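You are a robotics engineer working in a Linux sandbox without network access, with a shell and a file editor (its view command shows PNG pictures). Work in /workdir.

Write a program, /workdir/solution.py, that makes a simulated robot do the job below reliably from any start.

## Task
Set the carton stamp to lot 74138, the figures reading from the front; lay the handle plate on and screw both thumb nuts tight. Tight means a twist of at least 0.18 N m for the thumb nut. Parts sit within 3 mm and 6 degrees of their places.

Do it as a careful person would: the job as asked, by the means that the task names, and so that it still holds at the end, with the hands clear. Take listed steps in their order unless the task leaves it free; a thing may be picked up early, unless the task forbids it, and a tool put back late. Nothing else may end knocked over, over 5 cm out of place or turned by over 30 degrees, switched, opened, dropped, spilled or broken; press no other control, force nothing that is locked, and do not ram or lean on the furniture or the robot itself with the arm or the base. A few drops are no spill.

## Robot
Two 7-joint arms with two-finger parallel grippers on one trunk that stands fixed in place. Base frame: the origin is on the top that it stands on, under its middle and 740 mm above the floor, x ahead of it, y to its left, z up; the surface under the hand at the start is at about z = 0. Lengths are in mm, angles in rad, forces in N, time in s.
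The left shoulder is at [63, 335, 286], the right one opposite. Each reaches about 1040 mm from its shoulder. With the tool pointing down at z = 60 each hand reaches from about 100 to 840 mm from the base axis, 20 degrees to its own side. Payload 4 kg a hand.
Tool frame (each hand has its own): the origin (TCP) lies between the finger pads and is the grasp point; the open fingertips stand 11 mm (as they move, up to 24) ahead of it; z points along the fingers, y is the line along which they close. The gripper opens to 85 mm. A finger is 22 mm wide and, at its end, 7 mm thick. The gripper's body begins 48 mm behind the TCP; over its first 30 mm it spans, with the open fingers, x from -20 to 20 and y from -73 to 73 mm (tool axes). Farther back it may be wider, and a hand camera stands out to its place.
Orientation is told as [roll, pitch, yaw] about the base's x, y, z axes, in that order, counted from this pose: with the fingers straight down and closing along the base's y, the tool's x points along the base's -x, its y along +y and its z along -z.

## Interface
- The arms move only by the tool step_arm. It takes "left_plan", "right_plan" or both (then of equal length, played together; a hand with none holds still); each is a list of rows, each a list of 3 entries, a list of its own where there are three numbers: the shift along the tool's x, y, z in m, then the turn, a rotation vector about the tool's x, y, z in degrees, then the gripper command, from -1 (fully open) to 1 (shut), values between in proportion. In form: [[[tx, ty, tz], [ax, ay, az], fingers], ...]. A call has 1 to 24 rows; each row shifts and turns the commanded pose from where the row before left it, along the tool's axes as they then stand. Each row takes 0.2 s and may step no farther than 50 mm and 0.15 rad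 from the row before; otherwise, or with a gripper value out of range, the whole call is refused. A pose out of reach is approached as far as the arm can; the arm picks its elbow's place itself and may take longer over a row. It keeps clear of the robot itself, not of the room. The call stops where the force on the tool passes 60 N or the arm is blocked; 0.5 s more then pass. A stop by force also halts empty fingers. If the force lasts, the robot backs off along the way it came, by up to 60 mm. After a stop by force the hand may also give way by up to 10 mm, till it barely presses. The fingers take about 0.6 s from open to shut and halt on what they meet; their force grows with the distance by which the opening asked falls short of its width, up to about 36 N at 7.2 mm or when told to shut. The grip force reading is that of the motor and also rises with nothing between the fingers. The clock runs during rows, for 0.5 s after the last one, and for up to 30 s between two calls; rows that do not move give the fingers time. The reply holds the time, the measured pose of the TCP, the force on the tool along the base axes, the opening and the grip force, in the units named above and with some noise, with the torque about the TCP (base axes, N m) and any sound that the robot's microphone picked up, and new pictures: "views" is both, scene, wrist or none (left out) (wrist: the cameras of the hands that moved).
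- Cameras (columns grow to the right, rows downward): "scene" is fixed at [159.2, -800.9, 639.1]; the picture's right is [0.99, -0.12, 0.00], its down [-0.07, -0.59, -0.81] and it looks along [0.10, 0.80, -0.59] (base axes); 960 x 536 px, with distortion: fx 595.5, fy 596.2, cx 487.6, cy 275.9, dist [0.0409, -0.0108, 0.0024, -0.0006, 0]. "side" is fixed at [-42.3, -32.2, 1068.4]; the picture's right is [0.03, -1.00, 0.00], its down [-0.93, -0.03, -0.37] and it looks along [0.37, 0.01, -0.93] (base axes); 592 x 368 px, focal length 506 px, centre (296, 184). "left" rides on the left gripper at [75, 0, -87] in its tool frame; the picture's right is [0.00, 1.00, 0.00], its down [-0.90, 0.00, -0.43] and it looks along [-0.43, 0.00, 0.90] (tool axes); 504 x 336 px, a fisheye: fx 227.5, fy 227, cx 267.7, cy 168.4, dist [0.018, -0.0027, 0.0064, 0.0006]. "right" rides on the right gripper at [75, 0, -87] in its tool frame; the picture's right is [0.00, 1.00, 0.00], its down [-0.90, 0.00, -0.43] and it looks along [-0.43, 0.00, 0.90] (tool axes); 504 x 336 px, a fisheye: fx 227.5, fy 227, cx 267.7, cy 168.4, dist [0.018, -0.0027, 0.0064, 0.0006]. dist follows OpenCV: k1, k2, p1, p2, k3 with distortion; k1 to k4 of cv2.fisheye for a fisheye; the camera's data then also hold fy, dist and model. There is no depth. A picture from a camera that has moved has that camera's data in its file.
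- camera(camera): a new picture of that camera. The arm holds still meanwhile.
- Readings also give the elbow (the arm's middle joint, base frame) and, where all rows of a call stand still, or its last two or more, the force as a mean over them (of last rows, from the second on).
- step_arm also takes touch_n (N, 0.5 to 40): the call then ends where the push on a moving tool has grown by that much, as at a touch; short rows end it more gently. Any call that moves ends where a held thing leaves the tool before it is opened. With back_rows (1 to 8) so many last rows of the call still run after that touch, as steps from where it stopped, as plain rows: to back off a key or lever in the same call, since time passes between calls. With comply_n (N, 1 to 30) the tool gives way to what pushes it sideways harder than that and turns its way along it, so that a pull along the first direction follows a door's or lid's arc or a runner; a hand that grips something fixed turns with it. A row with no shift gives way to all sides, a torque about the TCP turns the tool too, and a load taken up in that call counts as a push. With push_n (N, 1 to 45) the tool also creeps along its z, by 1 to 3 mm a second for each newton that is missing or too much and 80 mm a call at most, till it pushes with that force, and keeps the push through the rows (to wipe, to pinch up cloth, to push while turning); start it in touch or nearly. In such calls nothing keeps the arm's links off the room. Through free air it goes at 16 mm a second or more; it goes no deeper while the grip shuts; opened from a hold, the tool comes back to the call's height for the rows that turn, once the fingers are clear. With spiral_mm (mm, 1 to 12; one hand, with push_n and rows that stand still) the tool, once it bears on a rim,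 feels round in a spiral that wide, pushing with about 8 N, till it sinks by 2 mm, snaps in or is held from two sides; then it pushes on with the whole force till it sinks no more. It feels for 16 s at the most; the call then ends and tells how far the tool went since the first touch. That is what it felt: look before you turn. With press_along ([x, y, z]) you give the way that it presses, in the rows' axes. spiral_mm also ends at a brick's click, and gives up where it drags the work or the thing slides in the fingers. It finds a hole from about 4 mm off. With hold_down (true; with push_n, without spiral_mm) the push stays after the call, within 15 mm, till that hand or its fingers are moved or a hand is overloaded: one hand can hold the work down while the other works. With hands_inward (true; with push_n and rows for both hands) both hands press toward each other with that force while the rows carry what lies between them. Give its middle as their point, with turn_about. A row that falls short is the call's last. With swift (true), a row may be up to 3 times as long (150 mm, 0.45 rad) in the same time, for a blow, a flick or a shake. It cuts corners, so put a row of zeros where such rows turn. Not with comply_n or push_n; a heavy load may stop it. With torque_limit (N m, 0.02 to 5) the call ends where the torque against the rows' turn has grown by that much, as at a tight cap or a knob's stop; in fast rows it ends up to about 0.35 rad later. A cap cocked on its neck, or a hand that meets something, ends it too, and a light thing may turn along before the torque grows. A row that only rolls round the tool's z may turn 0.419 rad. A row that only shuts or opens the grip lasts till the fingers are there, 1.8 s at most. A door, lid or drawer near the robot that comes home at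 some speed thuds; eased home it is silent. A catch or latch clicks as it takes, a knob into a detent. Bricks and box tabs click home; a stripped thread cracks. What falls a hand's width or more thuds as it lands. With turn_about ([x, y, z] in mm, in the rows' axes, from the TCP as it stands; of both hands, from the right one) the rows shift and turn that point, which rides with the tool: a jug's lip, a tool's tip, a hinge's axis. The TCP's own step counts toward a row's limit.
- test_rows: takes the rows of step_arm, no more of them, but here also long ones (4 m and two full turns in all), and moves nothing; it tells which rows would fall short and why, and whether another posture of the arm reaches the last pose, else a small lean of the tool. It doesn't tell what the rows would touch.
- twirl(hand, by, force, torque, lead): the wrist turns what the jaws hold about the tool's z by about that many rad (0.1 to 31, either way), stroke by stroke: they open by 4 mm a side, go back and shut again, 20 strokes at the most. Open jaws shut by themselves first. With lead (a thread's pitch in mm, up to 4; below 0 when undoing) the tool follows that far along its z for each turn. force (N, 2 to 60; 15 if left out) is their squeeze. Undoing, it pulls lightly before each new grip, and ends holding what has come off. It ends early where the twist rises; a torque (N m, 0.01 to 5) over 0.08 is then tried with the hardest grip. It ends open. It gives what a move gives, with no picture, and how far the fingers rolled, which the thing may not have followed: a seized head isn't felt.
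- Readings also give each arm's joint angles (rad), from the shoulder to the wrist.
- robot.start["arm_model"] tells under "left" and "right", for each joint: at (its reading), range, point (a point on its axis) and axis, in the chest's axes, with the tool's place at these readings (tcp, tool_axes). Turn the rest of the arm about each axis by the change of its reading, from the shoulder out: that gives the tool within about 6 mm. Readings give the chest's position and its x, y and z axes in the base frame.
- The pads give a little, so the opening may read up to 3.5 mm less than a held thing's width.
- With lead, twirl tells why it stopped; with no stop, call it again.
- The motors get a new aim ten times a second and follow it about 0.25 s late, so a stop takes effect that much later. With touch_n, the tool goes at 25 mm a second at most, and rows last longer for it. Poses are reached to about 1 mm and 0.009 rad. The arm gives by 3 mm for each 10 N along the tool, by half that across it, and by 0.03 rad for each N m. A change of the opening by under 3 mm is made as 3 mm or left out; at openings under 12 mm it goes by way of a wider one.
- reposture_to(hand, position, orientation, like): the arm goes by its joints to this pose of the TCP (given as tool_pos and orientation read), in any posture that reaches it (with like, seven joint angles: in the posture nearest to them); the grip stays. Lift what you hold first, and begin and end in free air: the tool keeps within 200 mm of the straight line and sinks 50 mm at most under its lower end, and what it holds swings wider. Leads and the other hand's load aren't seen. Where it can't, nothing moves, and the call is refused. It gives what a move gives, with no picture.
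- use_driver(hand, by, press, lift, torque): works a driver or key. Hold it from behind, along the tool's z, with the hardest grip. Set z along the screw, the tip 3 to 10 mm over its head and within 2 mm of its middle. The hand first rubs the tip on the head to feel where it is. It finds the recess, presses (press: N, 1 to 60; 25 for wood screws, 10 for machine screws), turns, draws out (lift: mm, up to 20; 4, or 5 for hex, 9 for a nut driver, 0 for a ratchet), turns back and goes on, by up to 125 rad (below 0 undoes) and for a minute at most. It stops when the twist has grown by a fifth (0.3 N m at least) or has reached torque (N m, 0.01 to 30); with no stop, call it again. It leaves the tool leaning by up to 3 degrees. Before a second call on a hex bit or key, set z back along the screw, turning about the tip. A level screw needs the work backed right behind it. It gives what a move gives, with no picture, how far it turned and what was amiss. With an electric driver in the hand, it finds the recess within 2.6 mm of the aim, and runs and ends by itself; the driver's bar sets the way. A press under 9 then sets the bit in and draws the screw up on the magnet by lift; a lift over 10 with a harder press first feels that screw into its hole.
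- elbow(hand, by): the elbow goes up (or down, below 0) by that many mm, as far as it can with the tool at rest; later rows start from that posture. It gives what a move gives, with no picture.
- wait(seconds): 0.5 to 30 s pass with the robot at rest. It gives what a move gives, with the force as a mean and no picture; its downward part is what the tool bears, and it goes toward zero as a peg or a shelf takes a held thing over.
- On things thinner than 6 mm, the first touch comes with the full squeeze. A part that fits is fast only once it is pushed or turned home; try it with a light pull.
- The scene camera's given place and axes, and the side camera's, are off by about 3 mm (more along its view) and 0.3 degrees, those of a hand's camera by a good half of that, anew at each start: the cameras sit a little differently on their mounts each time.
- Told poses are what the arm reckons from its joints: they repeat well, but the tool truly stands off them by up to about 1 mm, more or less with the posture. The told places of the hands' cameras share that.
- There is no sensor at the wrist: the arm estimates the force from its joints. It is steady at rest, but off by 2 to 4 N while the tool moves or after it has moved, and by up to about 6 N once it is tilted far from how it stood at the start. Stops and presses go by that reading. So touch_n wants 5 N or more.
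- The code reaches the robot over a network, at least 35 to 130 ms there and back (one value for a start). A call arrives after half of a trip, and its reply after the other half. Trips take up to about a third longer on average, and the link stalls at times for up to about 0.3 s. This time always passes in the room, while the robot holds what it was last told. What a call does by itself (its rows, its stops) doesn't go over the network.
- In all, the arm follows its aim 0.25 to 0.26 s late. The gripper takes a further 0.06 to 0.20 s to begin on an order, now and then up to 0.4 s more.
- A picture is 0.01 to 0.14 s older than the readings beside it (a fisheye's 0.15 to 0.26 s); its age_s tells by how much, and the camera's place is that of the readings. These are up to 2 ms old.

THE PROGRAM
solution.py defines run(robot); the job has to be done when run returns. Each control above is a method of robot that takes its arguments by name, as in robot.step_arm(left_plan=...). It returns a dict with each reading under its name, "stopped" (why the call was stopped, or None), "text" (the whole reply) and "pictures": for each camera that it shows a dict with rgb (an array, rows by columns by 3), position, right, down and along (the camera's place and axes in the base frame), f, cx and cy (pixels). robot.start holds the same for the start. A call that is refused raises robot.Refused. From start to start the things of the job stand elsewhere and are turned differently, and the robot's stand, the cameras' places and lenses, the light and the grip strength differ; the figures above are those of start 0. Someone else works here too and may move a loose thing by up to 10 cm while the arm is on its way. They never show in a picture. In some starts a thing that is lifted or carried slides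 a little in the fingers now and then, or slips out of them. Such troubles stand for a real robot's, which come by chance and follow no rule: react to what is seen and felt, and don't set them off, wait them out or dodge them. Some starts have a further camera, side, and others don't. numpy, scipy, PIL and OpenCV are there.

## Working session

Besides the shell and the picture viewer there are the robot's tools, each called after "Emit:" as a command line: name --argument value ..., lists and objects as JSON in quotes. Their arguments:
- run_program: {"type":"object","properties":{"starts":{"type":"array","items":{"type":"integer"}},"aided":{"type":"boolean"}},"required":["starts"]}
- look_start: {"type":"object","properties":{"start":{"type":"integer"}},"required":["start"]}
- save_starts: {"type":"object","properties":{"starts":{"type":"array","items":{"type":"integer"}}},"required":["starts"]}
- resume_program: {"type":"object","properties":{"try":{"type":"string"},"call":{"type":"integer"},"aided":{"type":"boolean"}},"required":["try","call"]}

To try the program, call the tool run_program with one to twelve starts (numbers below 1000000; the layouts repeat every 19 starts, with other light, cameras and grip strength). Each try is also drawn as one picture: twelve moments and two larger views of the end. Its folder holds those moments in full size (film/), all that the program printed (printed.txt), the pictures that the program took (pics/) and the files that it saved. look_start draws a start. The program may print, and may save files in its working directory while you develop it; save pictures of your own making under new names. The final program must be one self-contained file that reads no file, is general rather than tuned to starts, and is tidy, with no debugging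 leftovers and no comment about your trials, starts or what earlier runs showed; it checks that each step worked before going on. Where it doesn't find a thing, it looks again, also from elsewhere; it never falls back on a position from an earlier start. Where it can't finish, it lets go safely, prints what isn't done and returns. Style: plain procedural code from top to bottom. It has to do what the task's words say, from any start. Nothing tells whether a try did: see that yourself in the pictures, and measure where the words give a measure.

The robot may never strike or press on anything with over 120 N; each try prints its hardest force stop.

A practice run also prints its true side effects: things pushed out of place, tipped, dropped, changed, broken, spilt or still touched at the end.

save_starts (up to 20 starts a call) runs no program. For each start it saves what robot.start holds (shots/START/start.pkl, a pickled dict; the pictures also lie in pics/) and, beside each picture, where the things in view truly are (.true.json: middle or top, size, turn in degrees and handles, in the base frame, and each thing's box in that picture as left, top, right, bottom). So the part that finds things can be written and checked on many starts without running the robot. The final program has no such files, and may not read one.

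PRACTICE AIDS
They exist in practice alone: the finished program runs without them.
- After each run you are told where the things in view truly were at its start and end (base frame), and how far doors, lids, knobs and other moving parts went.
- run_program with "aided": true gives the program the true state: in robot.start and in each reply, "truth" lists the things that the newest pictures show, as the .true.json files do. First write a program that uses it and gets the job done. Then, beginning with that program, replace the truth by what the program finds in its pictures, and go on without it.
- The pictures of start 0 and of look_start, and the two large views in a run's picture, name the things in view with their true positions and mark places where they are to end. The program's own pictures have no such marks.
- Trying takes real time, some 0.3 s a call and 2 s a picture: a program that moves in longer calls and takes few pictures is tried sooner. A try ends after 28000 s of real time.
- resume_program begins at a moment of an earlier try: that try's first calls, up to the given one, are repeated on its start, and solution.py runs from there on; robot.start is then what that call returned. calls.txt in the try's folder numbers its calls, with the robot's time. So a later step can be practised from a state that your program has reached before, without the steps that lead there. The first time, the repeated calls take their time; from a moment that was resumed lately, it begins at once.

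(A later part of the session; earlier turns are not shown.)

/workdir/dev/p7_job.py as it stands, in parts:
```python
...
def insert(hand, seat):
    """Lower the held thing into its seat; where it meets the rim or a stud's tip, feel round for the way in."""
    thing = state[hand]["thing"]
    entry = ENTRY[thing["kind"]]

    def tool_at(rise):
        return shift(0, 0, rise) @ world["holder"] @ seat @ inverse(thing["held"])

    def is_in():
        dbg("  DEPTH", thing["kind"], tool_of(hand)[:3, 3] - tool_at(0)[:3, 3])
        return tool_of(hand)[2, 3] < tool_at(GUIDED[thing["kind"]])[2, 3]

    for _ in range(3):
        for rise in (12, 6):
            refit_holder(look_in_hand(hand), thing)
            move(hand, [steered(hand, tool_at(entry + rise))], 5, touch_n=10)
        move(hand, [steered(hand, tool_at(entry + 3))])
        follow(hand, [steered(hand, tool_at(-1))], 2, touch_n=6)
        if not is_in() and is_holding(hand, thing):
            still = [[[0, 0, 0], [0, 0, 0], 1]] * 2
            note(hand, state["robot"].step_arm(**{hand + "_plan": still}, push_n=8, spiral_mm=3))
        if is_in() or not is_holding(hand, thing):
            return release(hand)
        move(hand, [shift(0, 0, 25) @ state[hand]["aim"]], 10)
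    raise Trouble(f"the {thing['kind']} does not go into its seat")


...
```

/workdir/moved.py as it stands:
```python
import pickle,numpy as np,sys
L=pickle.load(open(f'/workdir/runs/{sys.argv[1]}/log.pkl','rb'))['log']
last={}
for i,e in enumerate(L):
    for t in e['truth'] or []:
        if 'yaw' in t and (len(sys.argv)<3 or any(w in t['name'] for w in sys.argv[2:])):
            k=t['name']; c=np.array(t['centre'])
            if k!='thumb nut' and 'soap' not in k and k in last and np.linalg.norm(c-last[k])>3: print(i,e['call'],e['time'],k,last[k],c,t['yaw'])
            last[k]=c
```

```bash
cd /workdir; sed -n 652,830p runs/021_start101/debug.txt | grep -v "wait [lr]\|reposture" | cut -c1-175 | sed -E 's/ o=\[[^]]*\]//; s/step_arm //' | head -130
```

```text
direct type 7 left 1.6 45.7
   [672] t=925.8 l  p=[230.4, -85.3, 83.1] gap=46.5 g=0.1 F=[0.6, -1.5, -0.1]
   [674] t=930.8 l  p=[239.9, -161.5, 102.3] gap=46.5 g=0.1 F=[1.0, 0.2, -0.3]
    agree type [ 239.84 -161.44   19.47] 0.0 [0.53 0.34]
   [677] t=933.0 l  p=[239.3, -161.7, 90.7] gap=46.5 g=0.0 F=[0.9, -0.6, -0.2]
   [678] t=935.2 l {'touch_n': 10} p=[240.4, -161.2, 50.2] gap=46.5 g=0.1 F=[0.4, -0.5, 0.5]
   [679] t=936.4 l  p=[240.2, -161.3, 51.2] gap=26.0 g=30.1 F=[0.7, -0.3, 0.4]
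   [680] t=937.6 l  p=[240.4, -161.2, 101.4] gap=26.0 g=29.6 F=[0.4, -1.0, -1.0]
  in hand type [-2.17  0.    3.27] [ 0.   -0.62 -0.  ] 0.52 0.4 [ 237.84 -161.11   66.99]
   [684] t=942.8 l  p=[347.5, -30.8, 109.2] gap=26.0 g=29.5 F=[0.0, -1.3, 1.8]
  in hand type [ 0.16 -0.   -0.  ] [ 0.    0.22 -0.  ] 0.43 0.43 [347.29 -28.84  75.38]
  holder [347.95 -71.83  28.  ] -89.92 0.87
   [687] t=945.7 l {'touch_n': 10} p=[348.0, -31.8, 93.5] gap=26.0 g=30.3 F=[0.5, -0.6, 0.8]
  in hand type [0.17 0.   0.  ] [-0.    0.23  0.  ] 0.41 0.41 [347.99 -29.71  59.58]
  holder [347.85 -73.78  28.  ] -89.91 0.89
   [690] t=948.1 l {'touch_n': 10} p=[348.1, -33.5, 86.6] gap=26.0 g=29.3 F=[0.5, 1.4, 1.5]
   [691] t=948.9 l  p=[347.9, -33.4, 85.4] gap=26.0 g=29.8 F=[0.4, 2.3, 1.9]
   [692] t=950.7 l {'touch_n': 6} p=[347.1, -33.5, 79.1] gap=26.0 g=30.1 F=[-0.3, 2.8, 1.0] stopped in row 6 (left hand): the force on the to
  DEPTH type [-0.69  0.58 18.59]
   [693] t=961.5 l {'push_n': 8, 'spiral_mm': 3} p=[346.7, -26.7, 58.5] gap=26.0 g=30.0 F=[0.3, 0.0, 1.7] the left tool went since the first 
  DEPTH type [-1.09  7.38 -2.01]
   [694] t=962.6 l  p=[346.7, -26.7, 58.4] gap=40.0 g=0.0 F=[0.6, -0.1, 0.9]
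   [695] t=963.8 l  p=[346.6, -26.7, 108.9] gap=40.0 g=0.0 F=[1.1, -0.6, 0.3]
   [696] t=965.4 l  p=[346.8, -26.8, 108.4] gap=85.1 g=0.0 F=[1.1, -0.5, 0.6]
   [698] t=966.3 l  p=[347.3, -31.7, 87.2] gap=85.1 g=0.0 F=[0.5, -0.1, 0.7]
   [702] t=972.4 l  p=[287.1, 19.4, 86.0] gap=85.1 g=0.0 F=[-0.6, -0.7, 0.5]
    agree type [346.73 -28.42  26.49] 0.0 [0.54 0.65]
    agree type [346.73 -28.42  26.49] 0.0 [0.15 0.75]
   [706] t=976.8 l  p=[376.3, -89.2, 92.9] gap=85.1 g=0.1 F=[0.7, 0.2, 0.4]
    agree type [346.77 -30.86  26.5 ] 0.0 [0.2  0.26]
    agree type [346.77 -30.86  26.5 ] 0.0 [0.28 0.69]
    agree type [346.77 -30.86  26.5 ] 0.0 [0.22 0.73]
    agree type [346.73 -27.97  26.5 ] 0.0 [0.43 0.26]
    agree type [346.73 -27.97  26.5 ] 0.0 [0.56 0.63]
figure 7 [0.92 0.68 0.97]
staging type left 0.4 30 6 45.7 25.7 [ 220.  -100.    19.4] 0.0 [0. 0.]
   [709] t=989.4 l  p=[376.3, -89.0, 92.9] gap=46.5 g=0.1 F=[0.5, 0.2, 0.2]
   [711] t=993.8 l  p=[349.1, -115.6, 111.2] gap=46.5 g=0.1 F=[0.0, -0.9, -0.1]
    agree type [ 348.52 -115.93   26.52] 0.0 [0.18 0.35]
>> the type is no longer where it was
   [714] t=996.6 l  p=[349.1, -115.5, 110.7] gap=85.1 g=0.0 F=[0.0, -1.0, -0.1]
   [716] t=1000.7 l  p=[289.0, -67.4, 88.3] gap=85.1 g=0.1 F=[1.3, -0.4, 0.1]
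    agree type [ 347.61 -112.15   26.51] 0.0 [0.52 0.7 ]
    agree type [ 347.61 -112.15   26.51] 0.0 [0.44 0.52]
figure 8 [0.96 0.86 1.04]
>> no hand can take the type where it lies
   [720] t=1006.0 l  p=[377.6, -132.9, 95.6] gap=85.1 g=0.0 F=[0.8, -0.4, 0.7]
   [724] t=1009.4 l  p=[287.6, -24.5, 88.5] gap=85.1 g=0.0 F=[0.2, -0.5, 1.1]
    agree type [347.12 -72.08  26.49] 0.0 [0.33 0.75]
    agree type [347.12 -72.08  26.49] 0.0 [0.19 0.47]
   [728] t=1014.7 l  p=[288.1, -115.0, 88.9] gap=85.1 g=0.0 F=[1.0, 0.5, -0.2]
    agree type [347.18 -72.19  26.49] 0.0 [0.28 0.74]
    agree type [347.18 -72.19  26.49] 0.0 [0.33 0.75]
    agree type [347.18 -72.19  26.49] 0.0 [0.2  0.47]
figure 1 [0.92 0.67 1.51]
staging type left 0.8 30 6 45.7 25.7 [ 220.  -120.    19.4] 0.0 [0. 0.]
   [731] t=1026.3 l  p=[288.2, -114.8, 88.7] gap=46.5 g=0.1 F=[0.9, 0.4, -0.2]
   [733] t=1028.9 l  p=[347.9, -117.4, 111.0] gap=46.5 g=0.0 F=[0.3, -0.5, -0.5]
    agree type [ 347.6  -112.07   26.52] 0.0 [0.46 0.51]
   [736] t=1031.1 l  p=[348.4, -116.2, 99.1] gap=46.5 g=0.1 F=[0.7, -1.7, -0.1]
   [737] t=1033.2 l {'touch_n': 10} p=[346.4, -116.7, 59.9] gap=46.5 g=0.0 F=[1.1, -0.4, 0.4]
   [738] t=1035.0 l  p=[346.6, -116.8, 60.8] gap=26.0 g=29.8 F=[1.7, -0.9, 1.4]
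   [739] t=1036.2 l  p=[346.2, -116.4, 110.7] gap=26.0 g=30.2 F=[1.3, 0.3, -0.6]
  in hand type [ 0.09 -0.02  0.02] [ 0.01 -0.22 -0.01] 0.48 0.48 [ 346.22 -111.86   76.81]
   [743] t=1041.0 l  p=[216.5, -122.5, 77.8] gap=26.0 g=30.4 F=[1.8, -0.5, -0.9]
  in hand type [ 0.03 -0.03  0.  ] [ 0.01  0.03 -0.01] 0.39 0.39 [ 220.64 -120.4    44.91]
   [746] t=1043.2 l  p=[216.7, -122.9, 72.6] gap=26.0 g=28.8 F=[1.0, -0.6, -0.2]
   [747] t=1044.4 l {'touch_n': 6} p=[216.1, -122.4, 58.3] gap=26.0 g=29.8 F=[0.5, -0.8, 0.2]
   [748] t=1046.0 l {'touch_n': 6} p=[216.7, -123.3, 53.7] gap=26.0 g=29.5 F=[0.8, -0.3, 3.9]
   [749] t=1047.3 l  p=[216.7, -123.0, 52.2] gap=40.0 g=0.0 F=[0.5, -1.1, -0.2]
   [750] t=1048.5 l  p=[216.3, -122.4, 102.9] gap=40.0 g=0.1 F=[1.9, -0.5, -0.4]
   [751] t=1050.1 l  p=[216.3, -122.6, 102.4] gap=85.1 g=0.0 F=[1.8, -0.5, -0.3]
   [753] t=1051.0 l  p=[215.9, -123.9, 82.8] gap=85.1 g=0.1 F=[1.1, 0.2, -0.4]
   [757] t=1055.0 l  p=[290.3, -92.3, 82.4] gap=85.1 g=0.1 F=[0.8, -1.1, 0.3]
    agree type [ 221.25 -121.03   19.42] 0.0 [0.44 0.33]
    agree type [ 221.25 -121.03   19.42] 0.0 [0.5  0.42]
figure 8 [0.92 0.83 1.1 ]
staging type left 1.5 1.0 1 45.7 25.7 [220.  -40.   19.4] 0.0 [0. 0.]
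   [760] t=1060.6 l  p=[290.2, -92.2, 82.6] gap=46.0 g=0.1 F=[0.2, -1.2, 0.3]
   [762] t=1061.7 l  p=[348.7, -94.9, 105.8] gap=46.0 g=0.0 F=[0.9, -0.7, -0.6]
    agree type [348.28 -93.46  26.53] 0.0 [0.28 0.34]
   [765] t=1063.9 l  p=[348.9, -98.3, 94.4] gap=46.0 g=0.0 F=[1.9, 0.2, 0.2]
   [766] t=1066.1 l {'touch_n': 10} p=[347.1, -97.3, 54.9] gap=46.0 g=0.0 F=[1.4, -0.5, 0.2]
   [767] t=1067.8 l  p=[347.6, -97.2, 55.3] gap=26.0 g=30.0 F=[1.6, -0.4, -1.3]
   [768] t=1069.0 l  p=[347.3, -97.8, 105.3] gap=26.0 g=29.8 F=[1.5, -1.0, 0.0]
  in hand type [-1.95  0.   -0.89] [-0.   -1.55 -0.  ] 0.52 0.15 [347.32 -92.03  77.29]
   [772] t=1072.4 l  p=[220.3, -45.5, 72.0] gap=26.0 g=29.8 F=[0.7, -1.2, -0.8]
  in hand type [-0.13 -0.02 -0.01] [ 0.    0.09 -0.  ] 0.51 0.51 [220.68 -40.33  44.38]
   [775] t=1074.6 l  p=[220.5, -45.7, 66.8] gap=26.0 g=30.6 F=[0.7, -1.4, 0.1]
   [776] t=1075.8 l {'touch_n': 6} p=[220.0, -45.5, 52.6] gap=26.0 g=30.0 F=[0.4, -2.4, 0.2]
   [777] t=1077.4 l {'touch_n': 6} p=[220.3, -46.0, 47.9] gap=26.0 g=29.5 F=[-0.3, -1.5, 3.1]
   [778] t=1078.6 l  p=[220.3, -46.0, 46.4] gap=40.0 g=0.0 F=[-0.4, -1.8, 0.6]
   [779] t=1079.8 l  p=[219.9, -46.0, 97.0] gap=40.0 g=0.0 F=[0.9, -1.0, -0.8]
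   [780] t=1081.2 l  p=[220.1, -46.1, 96.5] gap=85.1 g=0.1 F=[0.9, -1.0, -0.8]
   [782] t=1082.2 l  p=[220.9, -47.0, 82.6] gap=85.1 g=0.0 F=[-0.3, -1.0, 0.4]
   [786] t=1086.2 l  p=[228.9, 32.8, 82.5] gap=85.1 g=0.1 F=[1.7, -0.4, 0.1]
    agree type [220.8  -40.99  19.4 ] 0.0 [0.44 0.35]
    agree type [220.8  -40.99  19.4 ] 0.0 [0.34 0.3 ]
figure 3 [0.95 0.82 1.11]
staging type left 1.1 1.0 1 45.7 25.7 [220.   40.   19.4] 0.0 [0. 0.]
   [789] t=1091.6 l  p=[229.4, 33.0, 82.1] gap=46.5 g=0.1 F=[1.7, -0.1, 0.2]
   [791] t=1094.6 l  p=[346.3, -25.0, 106.5] gap=46.0 g=0.0 F=[0.5, -0.4, 1.2]
    agree type [346.95 -30.74  26.51] 0.0 [0.46 0.72]
   [794] t=1096.8 l  p=[347.2, -27.7, 94.3] gap=46.5 g=0.1 F=[0.8, -0.2, 0.5]
   [795] t=1098.9 l {'touch_n': 10} p=[346.6, -25.9, 55.3] gap=46.0 g=0.1 F=[0.7, -1.4, 0.2]
   [796] t=1100.2 l  p=[347.0, -26.5, 55.9] gap=26.0 g=29.6 F=[2.1, -2.4, 0.2]
   [797] t=1101.4 l  p=[346.8, -26.2, 105.7] gap=26.0 g=29.4 F=[1.9, -0.6, -0.8]
  in hand type [0.15 0.03 8.76] [-0.   4.4 -0. ] 0.35 0.14 [346.99 -31.49  68.15]
   [801] t=1104.4 l  p=[219.9, 40.5, 82.4] gap=26.0 g=28.8 F=[0.1, -0.4, -1.0]
  in hand type [-0.14 -0.   -0.  ] [ 0.    0.02 -0.  ] 0.12 0.12 [220.03  38.78  44.4 ]
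   [804] t=1106.6 l  p=[219.5, 41.2, 77.3] gap=26.0 g=29.8 F=[0.4, -0.7, -0.2]
   [805] t=1107.8 l {'touch_n': 6} p=[220.0, 40.9, 63.2] gap=26.0 g=30.1 F=[1.1, -0.6, 0.6]
   [806] t=1109.5 l {'touch_n': 6} p=[219.9, 41.0, 56.3] gap=26.0 g=29.3 F=[0.6, -1.0, 0.8]
   [807] t=1110.7 l  p=[220.0, 41.0, 56.4] gap=40.0 g=0.1 F=[0.6, -1.0, 1.1]
   [808] t=1111.9 l  p=[219.8, 41.0, 106.9] gap=40.0 g=0.1 F=[0.9, -0.6, -0.1]
   [809] t=1113.3 l  p=[219.9, 40.9, 106.6] gap=85.1 g=0.0 F=[0.8, -0.6, 0.2]
   [811] t=1114.2 l  p=[219.9, 33.0, 80.9] gap=85.1 g=0.1 F=[0.4, 0.4, 0.6]
   [815] t=1118.2 l  p=[228.6, 113.2, 79.9] gap=85.1 g=0.2 F=[1.1, -1.4, 0.6]
    agree type [218.51  67.15  19.4 ] 0.0 [ 0.09 -0.17]
    agree type [218.51  67.15  19.4 ] 0.0 [0.21 0.32]
   [819] t=1125.1 l  p=[211.9, 112.4, 80.4] gap=85.1 g=0.0 F=[0.0, -0.9, 0.9]
    agree type [220.8   70.15  19.4 ] 0.0 [0.08 0.01]
    agree type [220.8   70.15  19.4 ] 0.0 [ 0.08 -0.02]
    agree type [220.8   70.15  19.4 ] 0.0 [0.16 0.46]
    agree type [217.06  68.49  12.85] 90.0 [0.1  0.16]
    agree type [217.06  68.49  12.85] 90.0 [0.06 0.13]
   [823] t=1131.8 l  p=[207.0, 14.5, 75.6] gap=85.1 g=0.1 F=[0.6, -1.1, -0.4]
    agree type [220.28  71.27  12.85] 90.0 [0.13 0.19]
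    agree type [220.28  71.27  12.85] 90.0 [0.07 0.29]
    agree type [220.28  71.27  12.85] 90.0 [0.1  0.32]
```

```bash
cd /workdir; python moved.py runs/021_start101 2>&1 | cut -c1-200 | tail -50
```

```text
Traceback (most recent call last):
  File "/workdir/moved.py", line 2, in <module>
    L=pickle.load(open(f'/workdir/runs/{sys.argv[1]}/log.pkl','rb'))['log']
                  ~~~~^^^^^^^^^^^^^^^^^^^^^^^^^^^^^^^^^^^^^^^^^^^^^
FileNotFoundError: [Errno 2] No such file or directory: '/workdir/runs/runs/021_start101/log.pkl'
```

```bash
cd /workdir; ls; cat build.sh final.sh; wc -l dev/p*.py; cat dev/p7_job.py
```

```text
build.sh
dev
dev_old1
dev_old2
dev_old3
dev_old4
dev_old5
dev_old6
dev_old7
dev_old8
final.sh
ins.sh
mk.py
mkres.sh
mockall.sh
moved.py
pics
runs
shots
show2.py
show_truth.py
solution.py
start0
story.sh
t.py
t2.py
v1.png
v2.png
v3.png
v_side0.png
v_side1.png
v_side2.png
v_side3.png
v_side4.png
#!/bin/sh
cd /workdir && cat dev/p[0-9]*.py dev/harness.py > solution.py && python3 -m pyflakes solution.py 2>/dev/null | head; python3 -c "import ast;ast.parse(open('/workdir/solution.py').read())"
#!/bin/bash
# builds the program without the development harness
cd /workdir; cat dev/p[0-9]*.py | grep -v "^ *dbg(" | python -c "import sys; sys.stdout.write(sys.stdin.read().rstrip() + '\n')" > ${1:-solution.py}
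   589 dev/p1_motion.py
   166 dev/p2_camera.py
   230 dev/p3_shapes.py
   364 dev/p4_things.py
   178 dev/p5_seek.py
   316 dev/p6_handle.py
   311 dev/p7_job.py
  2154 total
# ---------------------------------------------------------------- the steps of the job

ENTRY = dict(type=20.9, plate=23.0, nut=7.8)  # how far a thing sinks from the rim or the stud's tip to its seat
GUIDED = dict(type=14.0, plate=10.0, nut=3.5)  # from this height over its seat it slides home by itself
SNUG, FIRM = 0.3, 0.45  # N m; well over the 0.18 that counts as tight, since the wrist's reading is only an estimate


def own_seats(thing):
    """The seats at which a thing may belong, in the holder's frame."""
    seats = SEATS[thing["kind"]]
    return seats[[figure == thing["figure"] for figure in LOT]] if thing["figure"] else seats


def is_identified(thing):
    return bool(thing["views"]) and (thing["kind"] != "type" or bool(thing["figure"]))


def sits_at(thing, seat):
    """Whether a thing has been seen in a seat; a nut may be anywhere on the thread."""
    local = inverse(world["holder"] @ seat) @ thing["frame"]
    depth = local[2, 3] + THREAD_LENGTH / 2 * (thing["kind"] == "nut")
    height, tilt = dict(type=(2.5, 0.1), plate=(2.5, 0.03), nut=(7, 0.2))[thing["kind"]]
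    facing = dict(type=local[0, 0], plate=abs(local[0, 0]), nut=1)[thing["kind"]]
    in_place = np.hypot(*local[:2, 3]) < 3.5 and abs(depth) < height
    return is_identified(thing) and in_place and lean(local) < tilt and facing > 0.99


def seated(kind):
    return [thing for thing in things_of(kind) if any(sits_at(thing, seat) for seat in own_seats(thing))]


def all_seated(kind):
    return all(any(sits_at(thing, seat) for thing in seated(kind)) for seat in SEATS[kind])


def free_seats(thing):
    """The poses in the holder's frame in which a thing can be put in now."""
    kind, seats = thing["kind"], own_seats(thing)
    for other in things_of(kind):
        if other is not thing:
            distance = np.linalg.norm((world["holder"] @ seats - other["frame"])[:, :2, 3], axis=1)
            seats = seats[distance > (14 if among(other, seated(kind)) else 32)]
    turns = dict(type=1, plate=2, nut=24)[kind]
    return (seats[:, None] @ pose(about(Z, 2 * np.pi * np.arange(turns) / turns))).reshape(-1, 4, 4)


def on_holder(thing):
    """Whether a thing is in the holder, or lies on it or close by it."""
    along, across, _ = np.abs(spot(inverse(world["holder"]), thing["frame"][:3, 3]))
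    return along < 115 and across < 35


def loose(kind):
    """The things of a kind that may be needed and are not in their seats.

    First come those that are in the way on the holder, then those that are the likeliest to succeed."""
    things = [thing for thing in things_of(kind) if not among(thing, seated(kind))]
    if kind == "type":
        spares = [thing for thing in things if thing["figure"] and thing["figure"] not in LOT]
        racked = [thing for thing in things if apart(world["rack"] @ POCKETS, thing["frame"])[0].min() < 5]
        unclear = [thing for thing in racked if not thing["figure"] and len(spares) < COUNTS["type"] - len(LOT)]
        things = [thing for thing in things if not among(thing, spares + unclear)]
    return sorted(things, key=lambda thing: (not on_holder(thing), thing["tries"] + 0.5 * (not is_upright(thing))))


def entries(thing):
    """The poses from which a thing can be lowered into a free seat."""
    return shift(0, 0, ENTRY[thing["kind"]] + 2) @ world["holder"] @ free_seats(thing)


def onward_cost(thing, frame, stands):
    """What the next move of a thing would cost if it stood in that pose: to its seat, or from lying to upright."""
    before, thing["frame"] = thing["frame"], frame
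    goals = entries(thing) if is_upright(thing) else stands[lean(stands) < 0.1]
    choice = plan(thing, goals, np.zeros(len(goals)), is_upright(thing))
    thing["frame"] = before
    return choice["cost"] if choice else 30


def stand_anew(thing):
    """Stand a thing on a free part of the table, upright if one move can do that; False if no hand can take it."""
    stands, costs = free_stands(thing)
    distance, angle = apart(stands, thing["frame"])
    for stance in (lean(stands) < 0.1, lean(stands) > 0.1):
        left, choices = stance & ((distance > 25) | (angle > 0.4)), []
        while len(choices) < 6 and all(onward > 7 for onward, _ in choices):
            choice = plan(thing, stands[left], costs[left], False)
            if not choice:
                break
            choices.append((onward_cost(thing, choice["goal"], stands), choice))
            away, turned = apart(stands, choice["goal"])
            left &= (away > 120) | (turned > 0.6)
        if choices:
            onward, choice = min(choices, key=lambda entry: entry[0] + entry[1]["cost"])
            dbg("staging", thing["kind"], choice["hand"], round(choice["cost"], 1), round(onward, 1), len(choices), choice["opening"], choice["width"], choice["goal"][:3, 3], np.degrees(lean(choice["goal"])).round(), np.degrees(np.pi - lean(choice["path"][[1, -1]])))
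            take(thing, choice)
            stand_down(choice["hand"], choice["goal"])
            thing["tries"] += 0.3
            return True
    return False


def make_room(thing):
    """Move the nearest other loose part away from a thing that no hand can get at; False if there is none."""
    others = [other for kind in SEATS for other in loose(kind)
              if other is not thing and other["views"] and not on_holder(other)]
    gaps = [min(box_distance(middle(thing), *part) for part in thing_boxes(other)) for other in others]
    return any(gaps[i] < 70 and stand_anew(others[i]) for i in np.argsort(gaps))


def refit_holder(view, held):
    """Place the holder as this camera sees it now, so that the errors of camera and arm cancel."""
    screens = [part for thing in world["things"] + [held] for part in thing_boxes(thing)]
    slack = (2, 2, 0.1, 1e-3, 1e-3, 0.02)
    frame, quality = align(SHAPES["holder"], world["holder"], [view], (4, 3, 2, 1.5, 1.5), slack, screens)
    dbg("  holder", frame[:3, 3], np.degrees(heading(frame[:3, 0])).round(2), round(quality, 2))
    frame[2, 3] = HOLDER_TOP
    if quality > 0.35:
        world["holder"] = frame
    elif held["kind"] != "nut":  # with a nut over a stud, the camera may face away from the holder
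        world["moved"] = True
        raise Trouble("the holder is no longer where it was")


def map_anew():
    """Find the furniture again; the things that were in the holder are taken to have gone with it."""
    before, fitted = world["holder"], [thing for kind in SEATS for thing in seated(kind)]
    map_furniture(survey_anew())
    world.update(moved=False, views=[])
    for thing in fitted:
        thing["frame"] = world["holder"] @ inverse(before) @ thing["frame"]


def insert(hand, seat):
    """Lower the held thing into its seat; where it meets the rim or a stud's tip, feel round for the way in."""
    thing = state[hand]["thing"]
    entry = ENTRY[thing["kind"]]

    def tool_at(rise):
        return shift(0, 0, rise) @ world["holder"] @ seat @ inverse(thing["held"])

    def is_in():
        dbg("  DEPTH", thing["kind"], tool_of(hand)[:3, 3] - tool_at(0)[:3, 3])
        return tool_of(hand)[2, 3] < tool_at(GUIDED[thing["kind"]])[2, 3]

    for _ in range(3):
        for rise in (12, 6):
            refit_holder(look_in_hand(hand), thing)
            move(hand, [steered(hand, tool_at(entry + rise))], 5, touch_n=10)
        move(hand, [steered(hand, tool_at(entry + 3))])
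        follow(hand, [steered(hand, tool_at(-1))], 2, touch_n=6)
        if not is_in() and is_holding(hand, thing):
            still = [[[0, 0, 0], [0, 0, 0], 1]] * 2
            note(hand, state["robot"].step_arm(**{hand + "_plan": still}, push_n=8, spiral_mm=3))
        if is_in() or not is_holding(hand, thing):
            return release(hand)
        move(hand, [shift(0, 0, 25) @ state[hand]["aim"]], 10)
    raise Trouble(f"the {thing['kind']} does not go into its seat")


def fit_in(thing):
    """Take a thing to its seat if a hand can do so with a hold from straight above; else bring it nearer to that."""
    seats, goals = free_seats(thing), entries(thing)
    choice = is_identified(thing) and plan(thing, goals, np.zeros(len(goals)), True)
    if choice:
        dbg("direct", thing["kind"], thing["figure"], choice["hand"], round(choice["cost"], 1), choice["opening"])
        take(thing, choice)
        insert(choice["hand"], seats[carry_to(choice["hand"], goals, np.zeros(len(goals)))])
        return
    tries = thing["tries"]
    if not ((tries < 3 and stand_anew(thing)) or make_room(thing) or (tries >= 1 and slide_clear(thing))):
        distrust(thing)
        raise Trouble(f"no hand can take the {thing['kind']} where it lies")


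def fit_next(kind):
    """One step toward having the things of a kind in their seats; True once they are."""
    if all_seated(kind):
        return True
    for thing in loose(kind):
        if thing["tries"] < 5:
            try:
                fit_in(thing)
            except Trouble:
                thing["tries"] += 1
                raise
            return False
    print(f"a {kind} is missing; looking over the table again")
    world["things"] = [thing for thing in world["things"] if thing["kind"] != kind] + seated(kind)
    world["views"] = []
    take_stock(survey_anew())
    return False


def twirl(hand, nut, angle, twist):
    """Turn the nut that is between the fingers by that angle at most; True if it came to hold about that twist."""
    lead = THREAD_PITCH if angle > 0 else -THREAD_PITCH
    reply = note(hand, state["robot"].twirl(hand=hand, by=angle, torque=twist, lead=lead))
    sunk = lead * abs(reply.get("fingers rolled", 0)) / (2 * np.pi)
    nut["frame"] = lifted(shift(0, 0, -sunk) @ nut["frame"], NUT_SEAT)
    stopped = reply["stopped"] or ""
    told = re.search(r"about ([\d.]+) N m", stopped)
    if told:
        return float(told[1]) > 0.8 * twist
    if stopped and "torque asked" not in stopped:
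        raise Trouble(f"the nut did not turn on its stud as it should ({stopped})")
    return bool(stopped)


def wind(nut, angles, twist, times=1):
    """Turn a nut on its stud by the angles (below 0 undoes it); True as soon as it has held the twist so many times."""
    choice = plan(nut, nut["frame"] @ pose(about(Z, np.arange(24) * np.pi / 12)), np.zeros(24), True)
    nut["tries"] += 0.2
    if not choice:
        distrust(nut)
        raise Trouble("no hand can get at the nut on its stud")
    hand, over = choice["hand"], (reach_round(nut, choice) - nut["frame"])[:3, 3]
    for i, angle in enumerate(angles):
        if i:
            move(hand, [steered(hand, pose(tool_of(hand)[:3, :3], nut["frame"][:3, 3] + over))])
        times -= twirl(hand, nut, angle, twist)
        if not times:
            break
    release(hand)
    examine(nut)
    if not among(nut, seated("nut")):
        raise Trouble("the nut is not seen on its stud")
    return not times


def turns_for(travel):
    """The angles, none too long for one twirl, that take a nut so far down its thread."""
    angle = 2 * np.pi * float(travel) / THREAD_PITCH
    count = int(np.ceil(abs(angle) / 20))
    return [angle / count] * count


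def start_nuts():
    """One step toward having both nuts run down to just over the plate, which one alone would lever up."""
    for nut in seated("nut"):
        rise = nut["frame"][2, 3] - NUT_SEAT
        dbg("nut rise", rise)
        if rise > 2.8:
            wind(nut, turns_for(THREAD_LENGTH - 0.45 if rise > THREAD_LENGTH - 2 else rise - 1.3), SNUG)
            return False
    return fit_next("nut")


def tighten_nuts():
    """Tighten the nuts in turn; True if both hold the twist and the plate lies flat, else its low end is eased."""
    if not start_nuts():
        return False
    high, low = sorted(seated("nut"), key=lambda nut: -nut["frame"][2, 3])
    for twist, times in ((SNUG, 1), (FIRM, 3)):  # a nut gives a little further at each of the first twists
        if not all(wind(nut, [18] * (times + 3), twist, times) for nut in (high, low)):
            return False
    if not things_of("plate"):
        take_stock(survey_anew())
    for plate in things_of("plate"):
        if not examine(plate):
            return False
        along = plate["frame"][:3, 0]
        slope = along[2] * np.sign(along @ (high["frame"] - low["frame"])[:3, 3])
        dbg("plate slope", np.degrees(slope), plate["frame"][:3, 3])
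        if abs(slope) > 0.02:
            lever = STUD_SPAN - 2.5 * SLOT_PITCH
            wind(low if slope > 0 else high, turns_for(-lever * abs(slope) - 0.3), 2 * FIRM)
            return False
    return bool(seated("plate"))


def clear_hands():
    for hand in HANDS:
        rest(hand)
    return True


def keep_at(step, tries):
    """Repeat a step until its part of the job is done; before each, free the hands and look at what has moved."""
    for _ in range(tries):
        try:
            for hand in HANDS:
                let_go(hand)
            if world["moved"]:
                map_anew()
            for thing in [thing for thing in world["things"] if not thing["views"]]:
                examine(thing)
            if step():
                return True
        except (Trouble, state["robot"].Refused) as trouble:
            print(trouble)
    return False


def run(robot):
    begin(robot)
    steps = [(f"set the types to {LOT}", lambda: fit_next("type"), 60),
             ("lay the handle plate on", lambda: fit_next("plate"), 20),
             ("screw the thumb nuts on", start_nuts, 30),
             ("tighten the thumb nuts", tighten_nuts, 8)]
    try:
        take_stock(survey())
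        while steps and keep_at(*steps[0][1:]):
            steps.pop(0)
    except (Trouble, robot.Refused) as trouble:
        print(trouble)
    keep_at(clear_hands, 3)
    if steps:
        print("Not done: " + "; ".join(name for name, _, _ in steps))
    else:
        print(f"The stamp is set to lot {LOT}, with the plate on and both nuts tight.")
```

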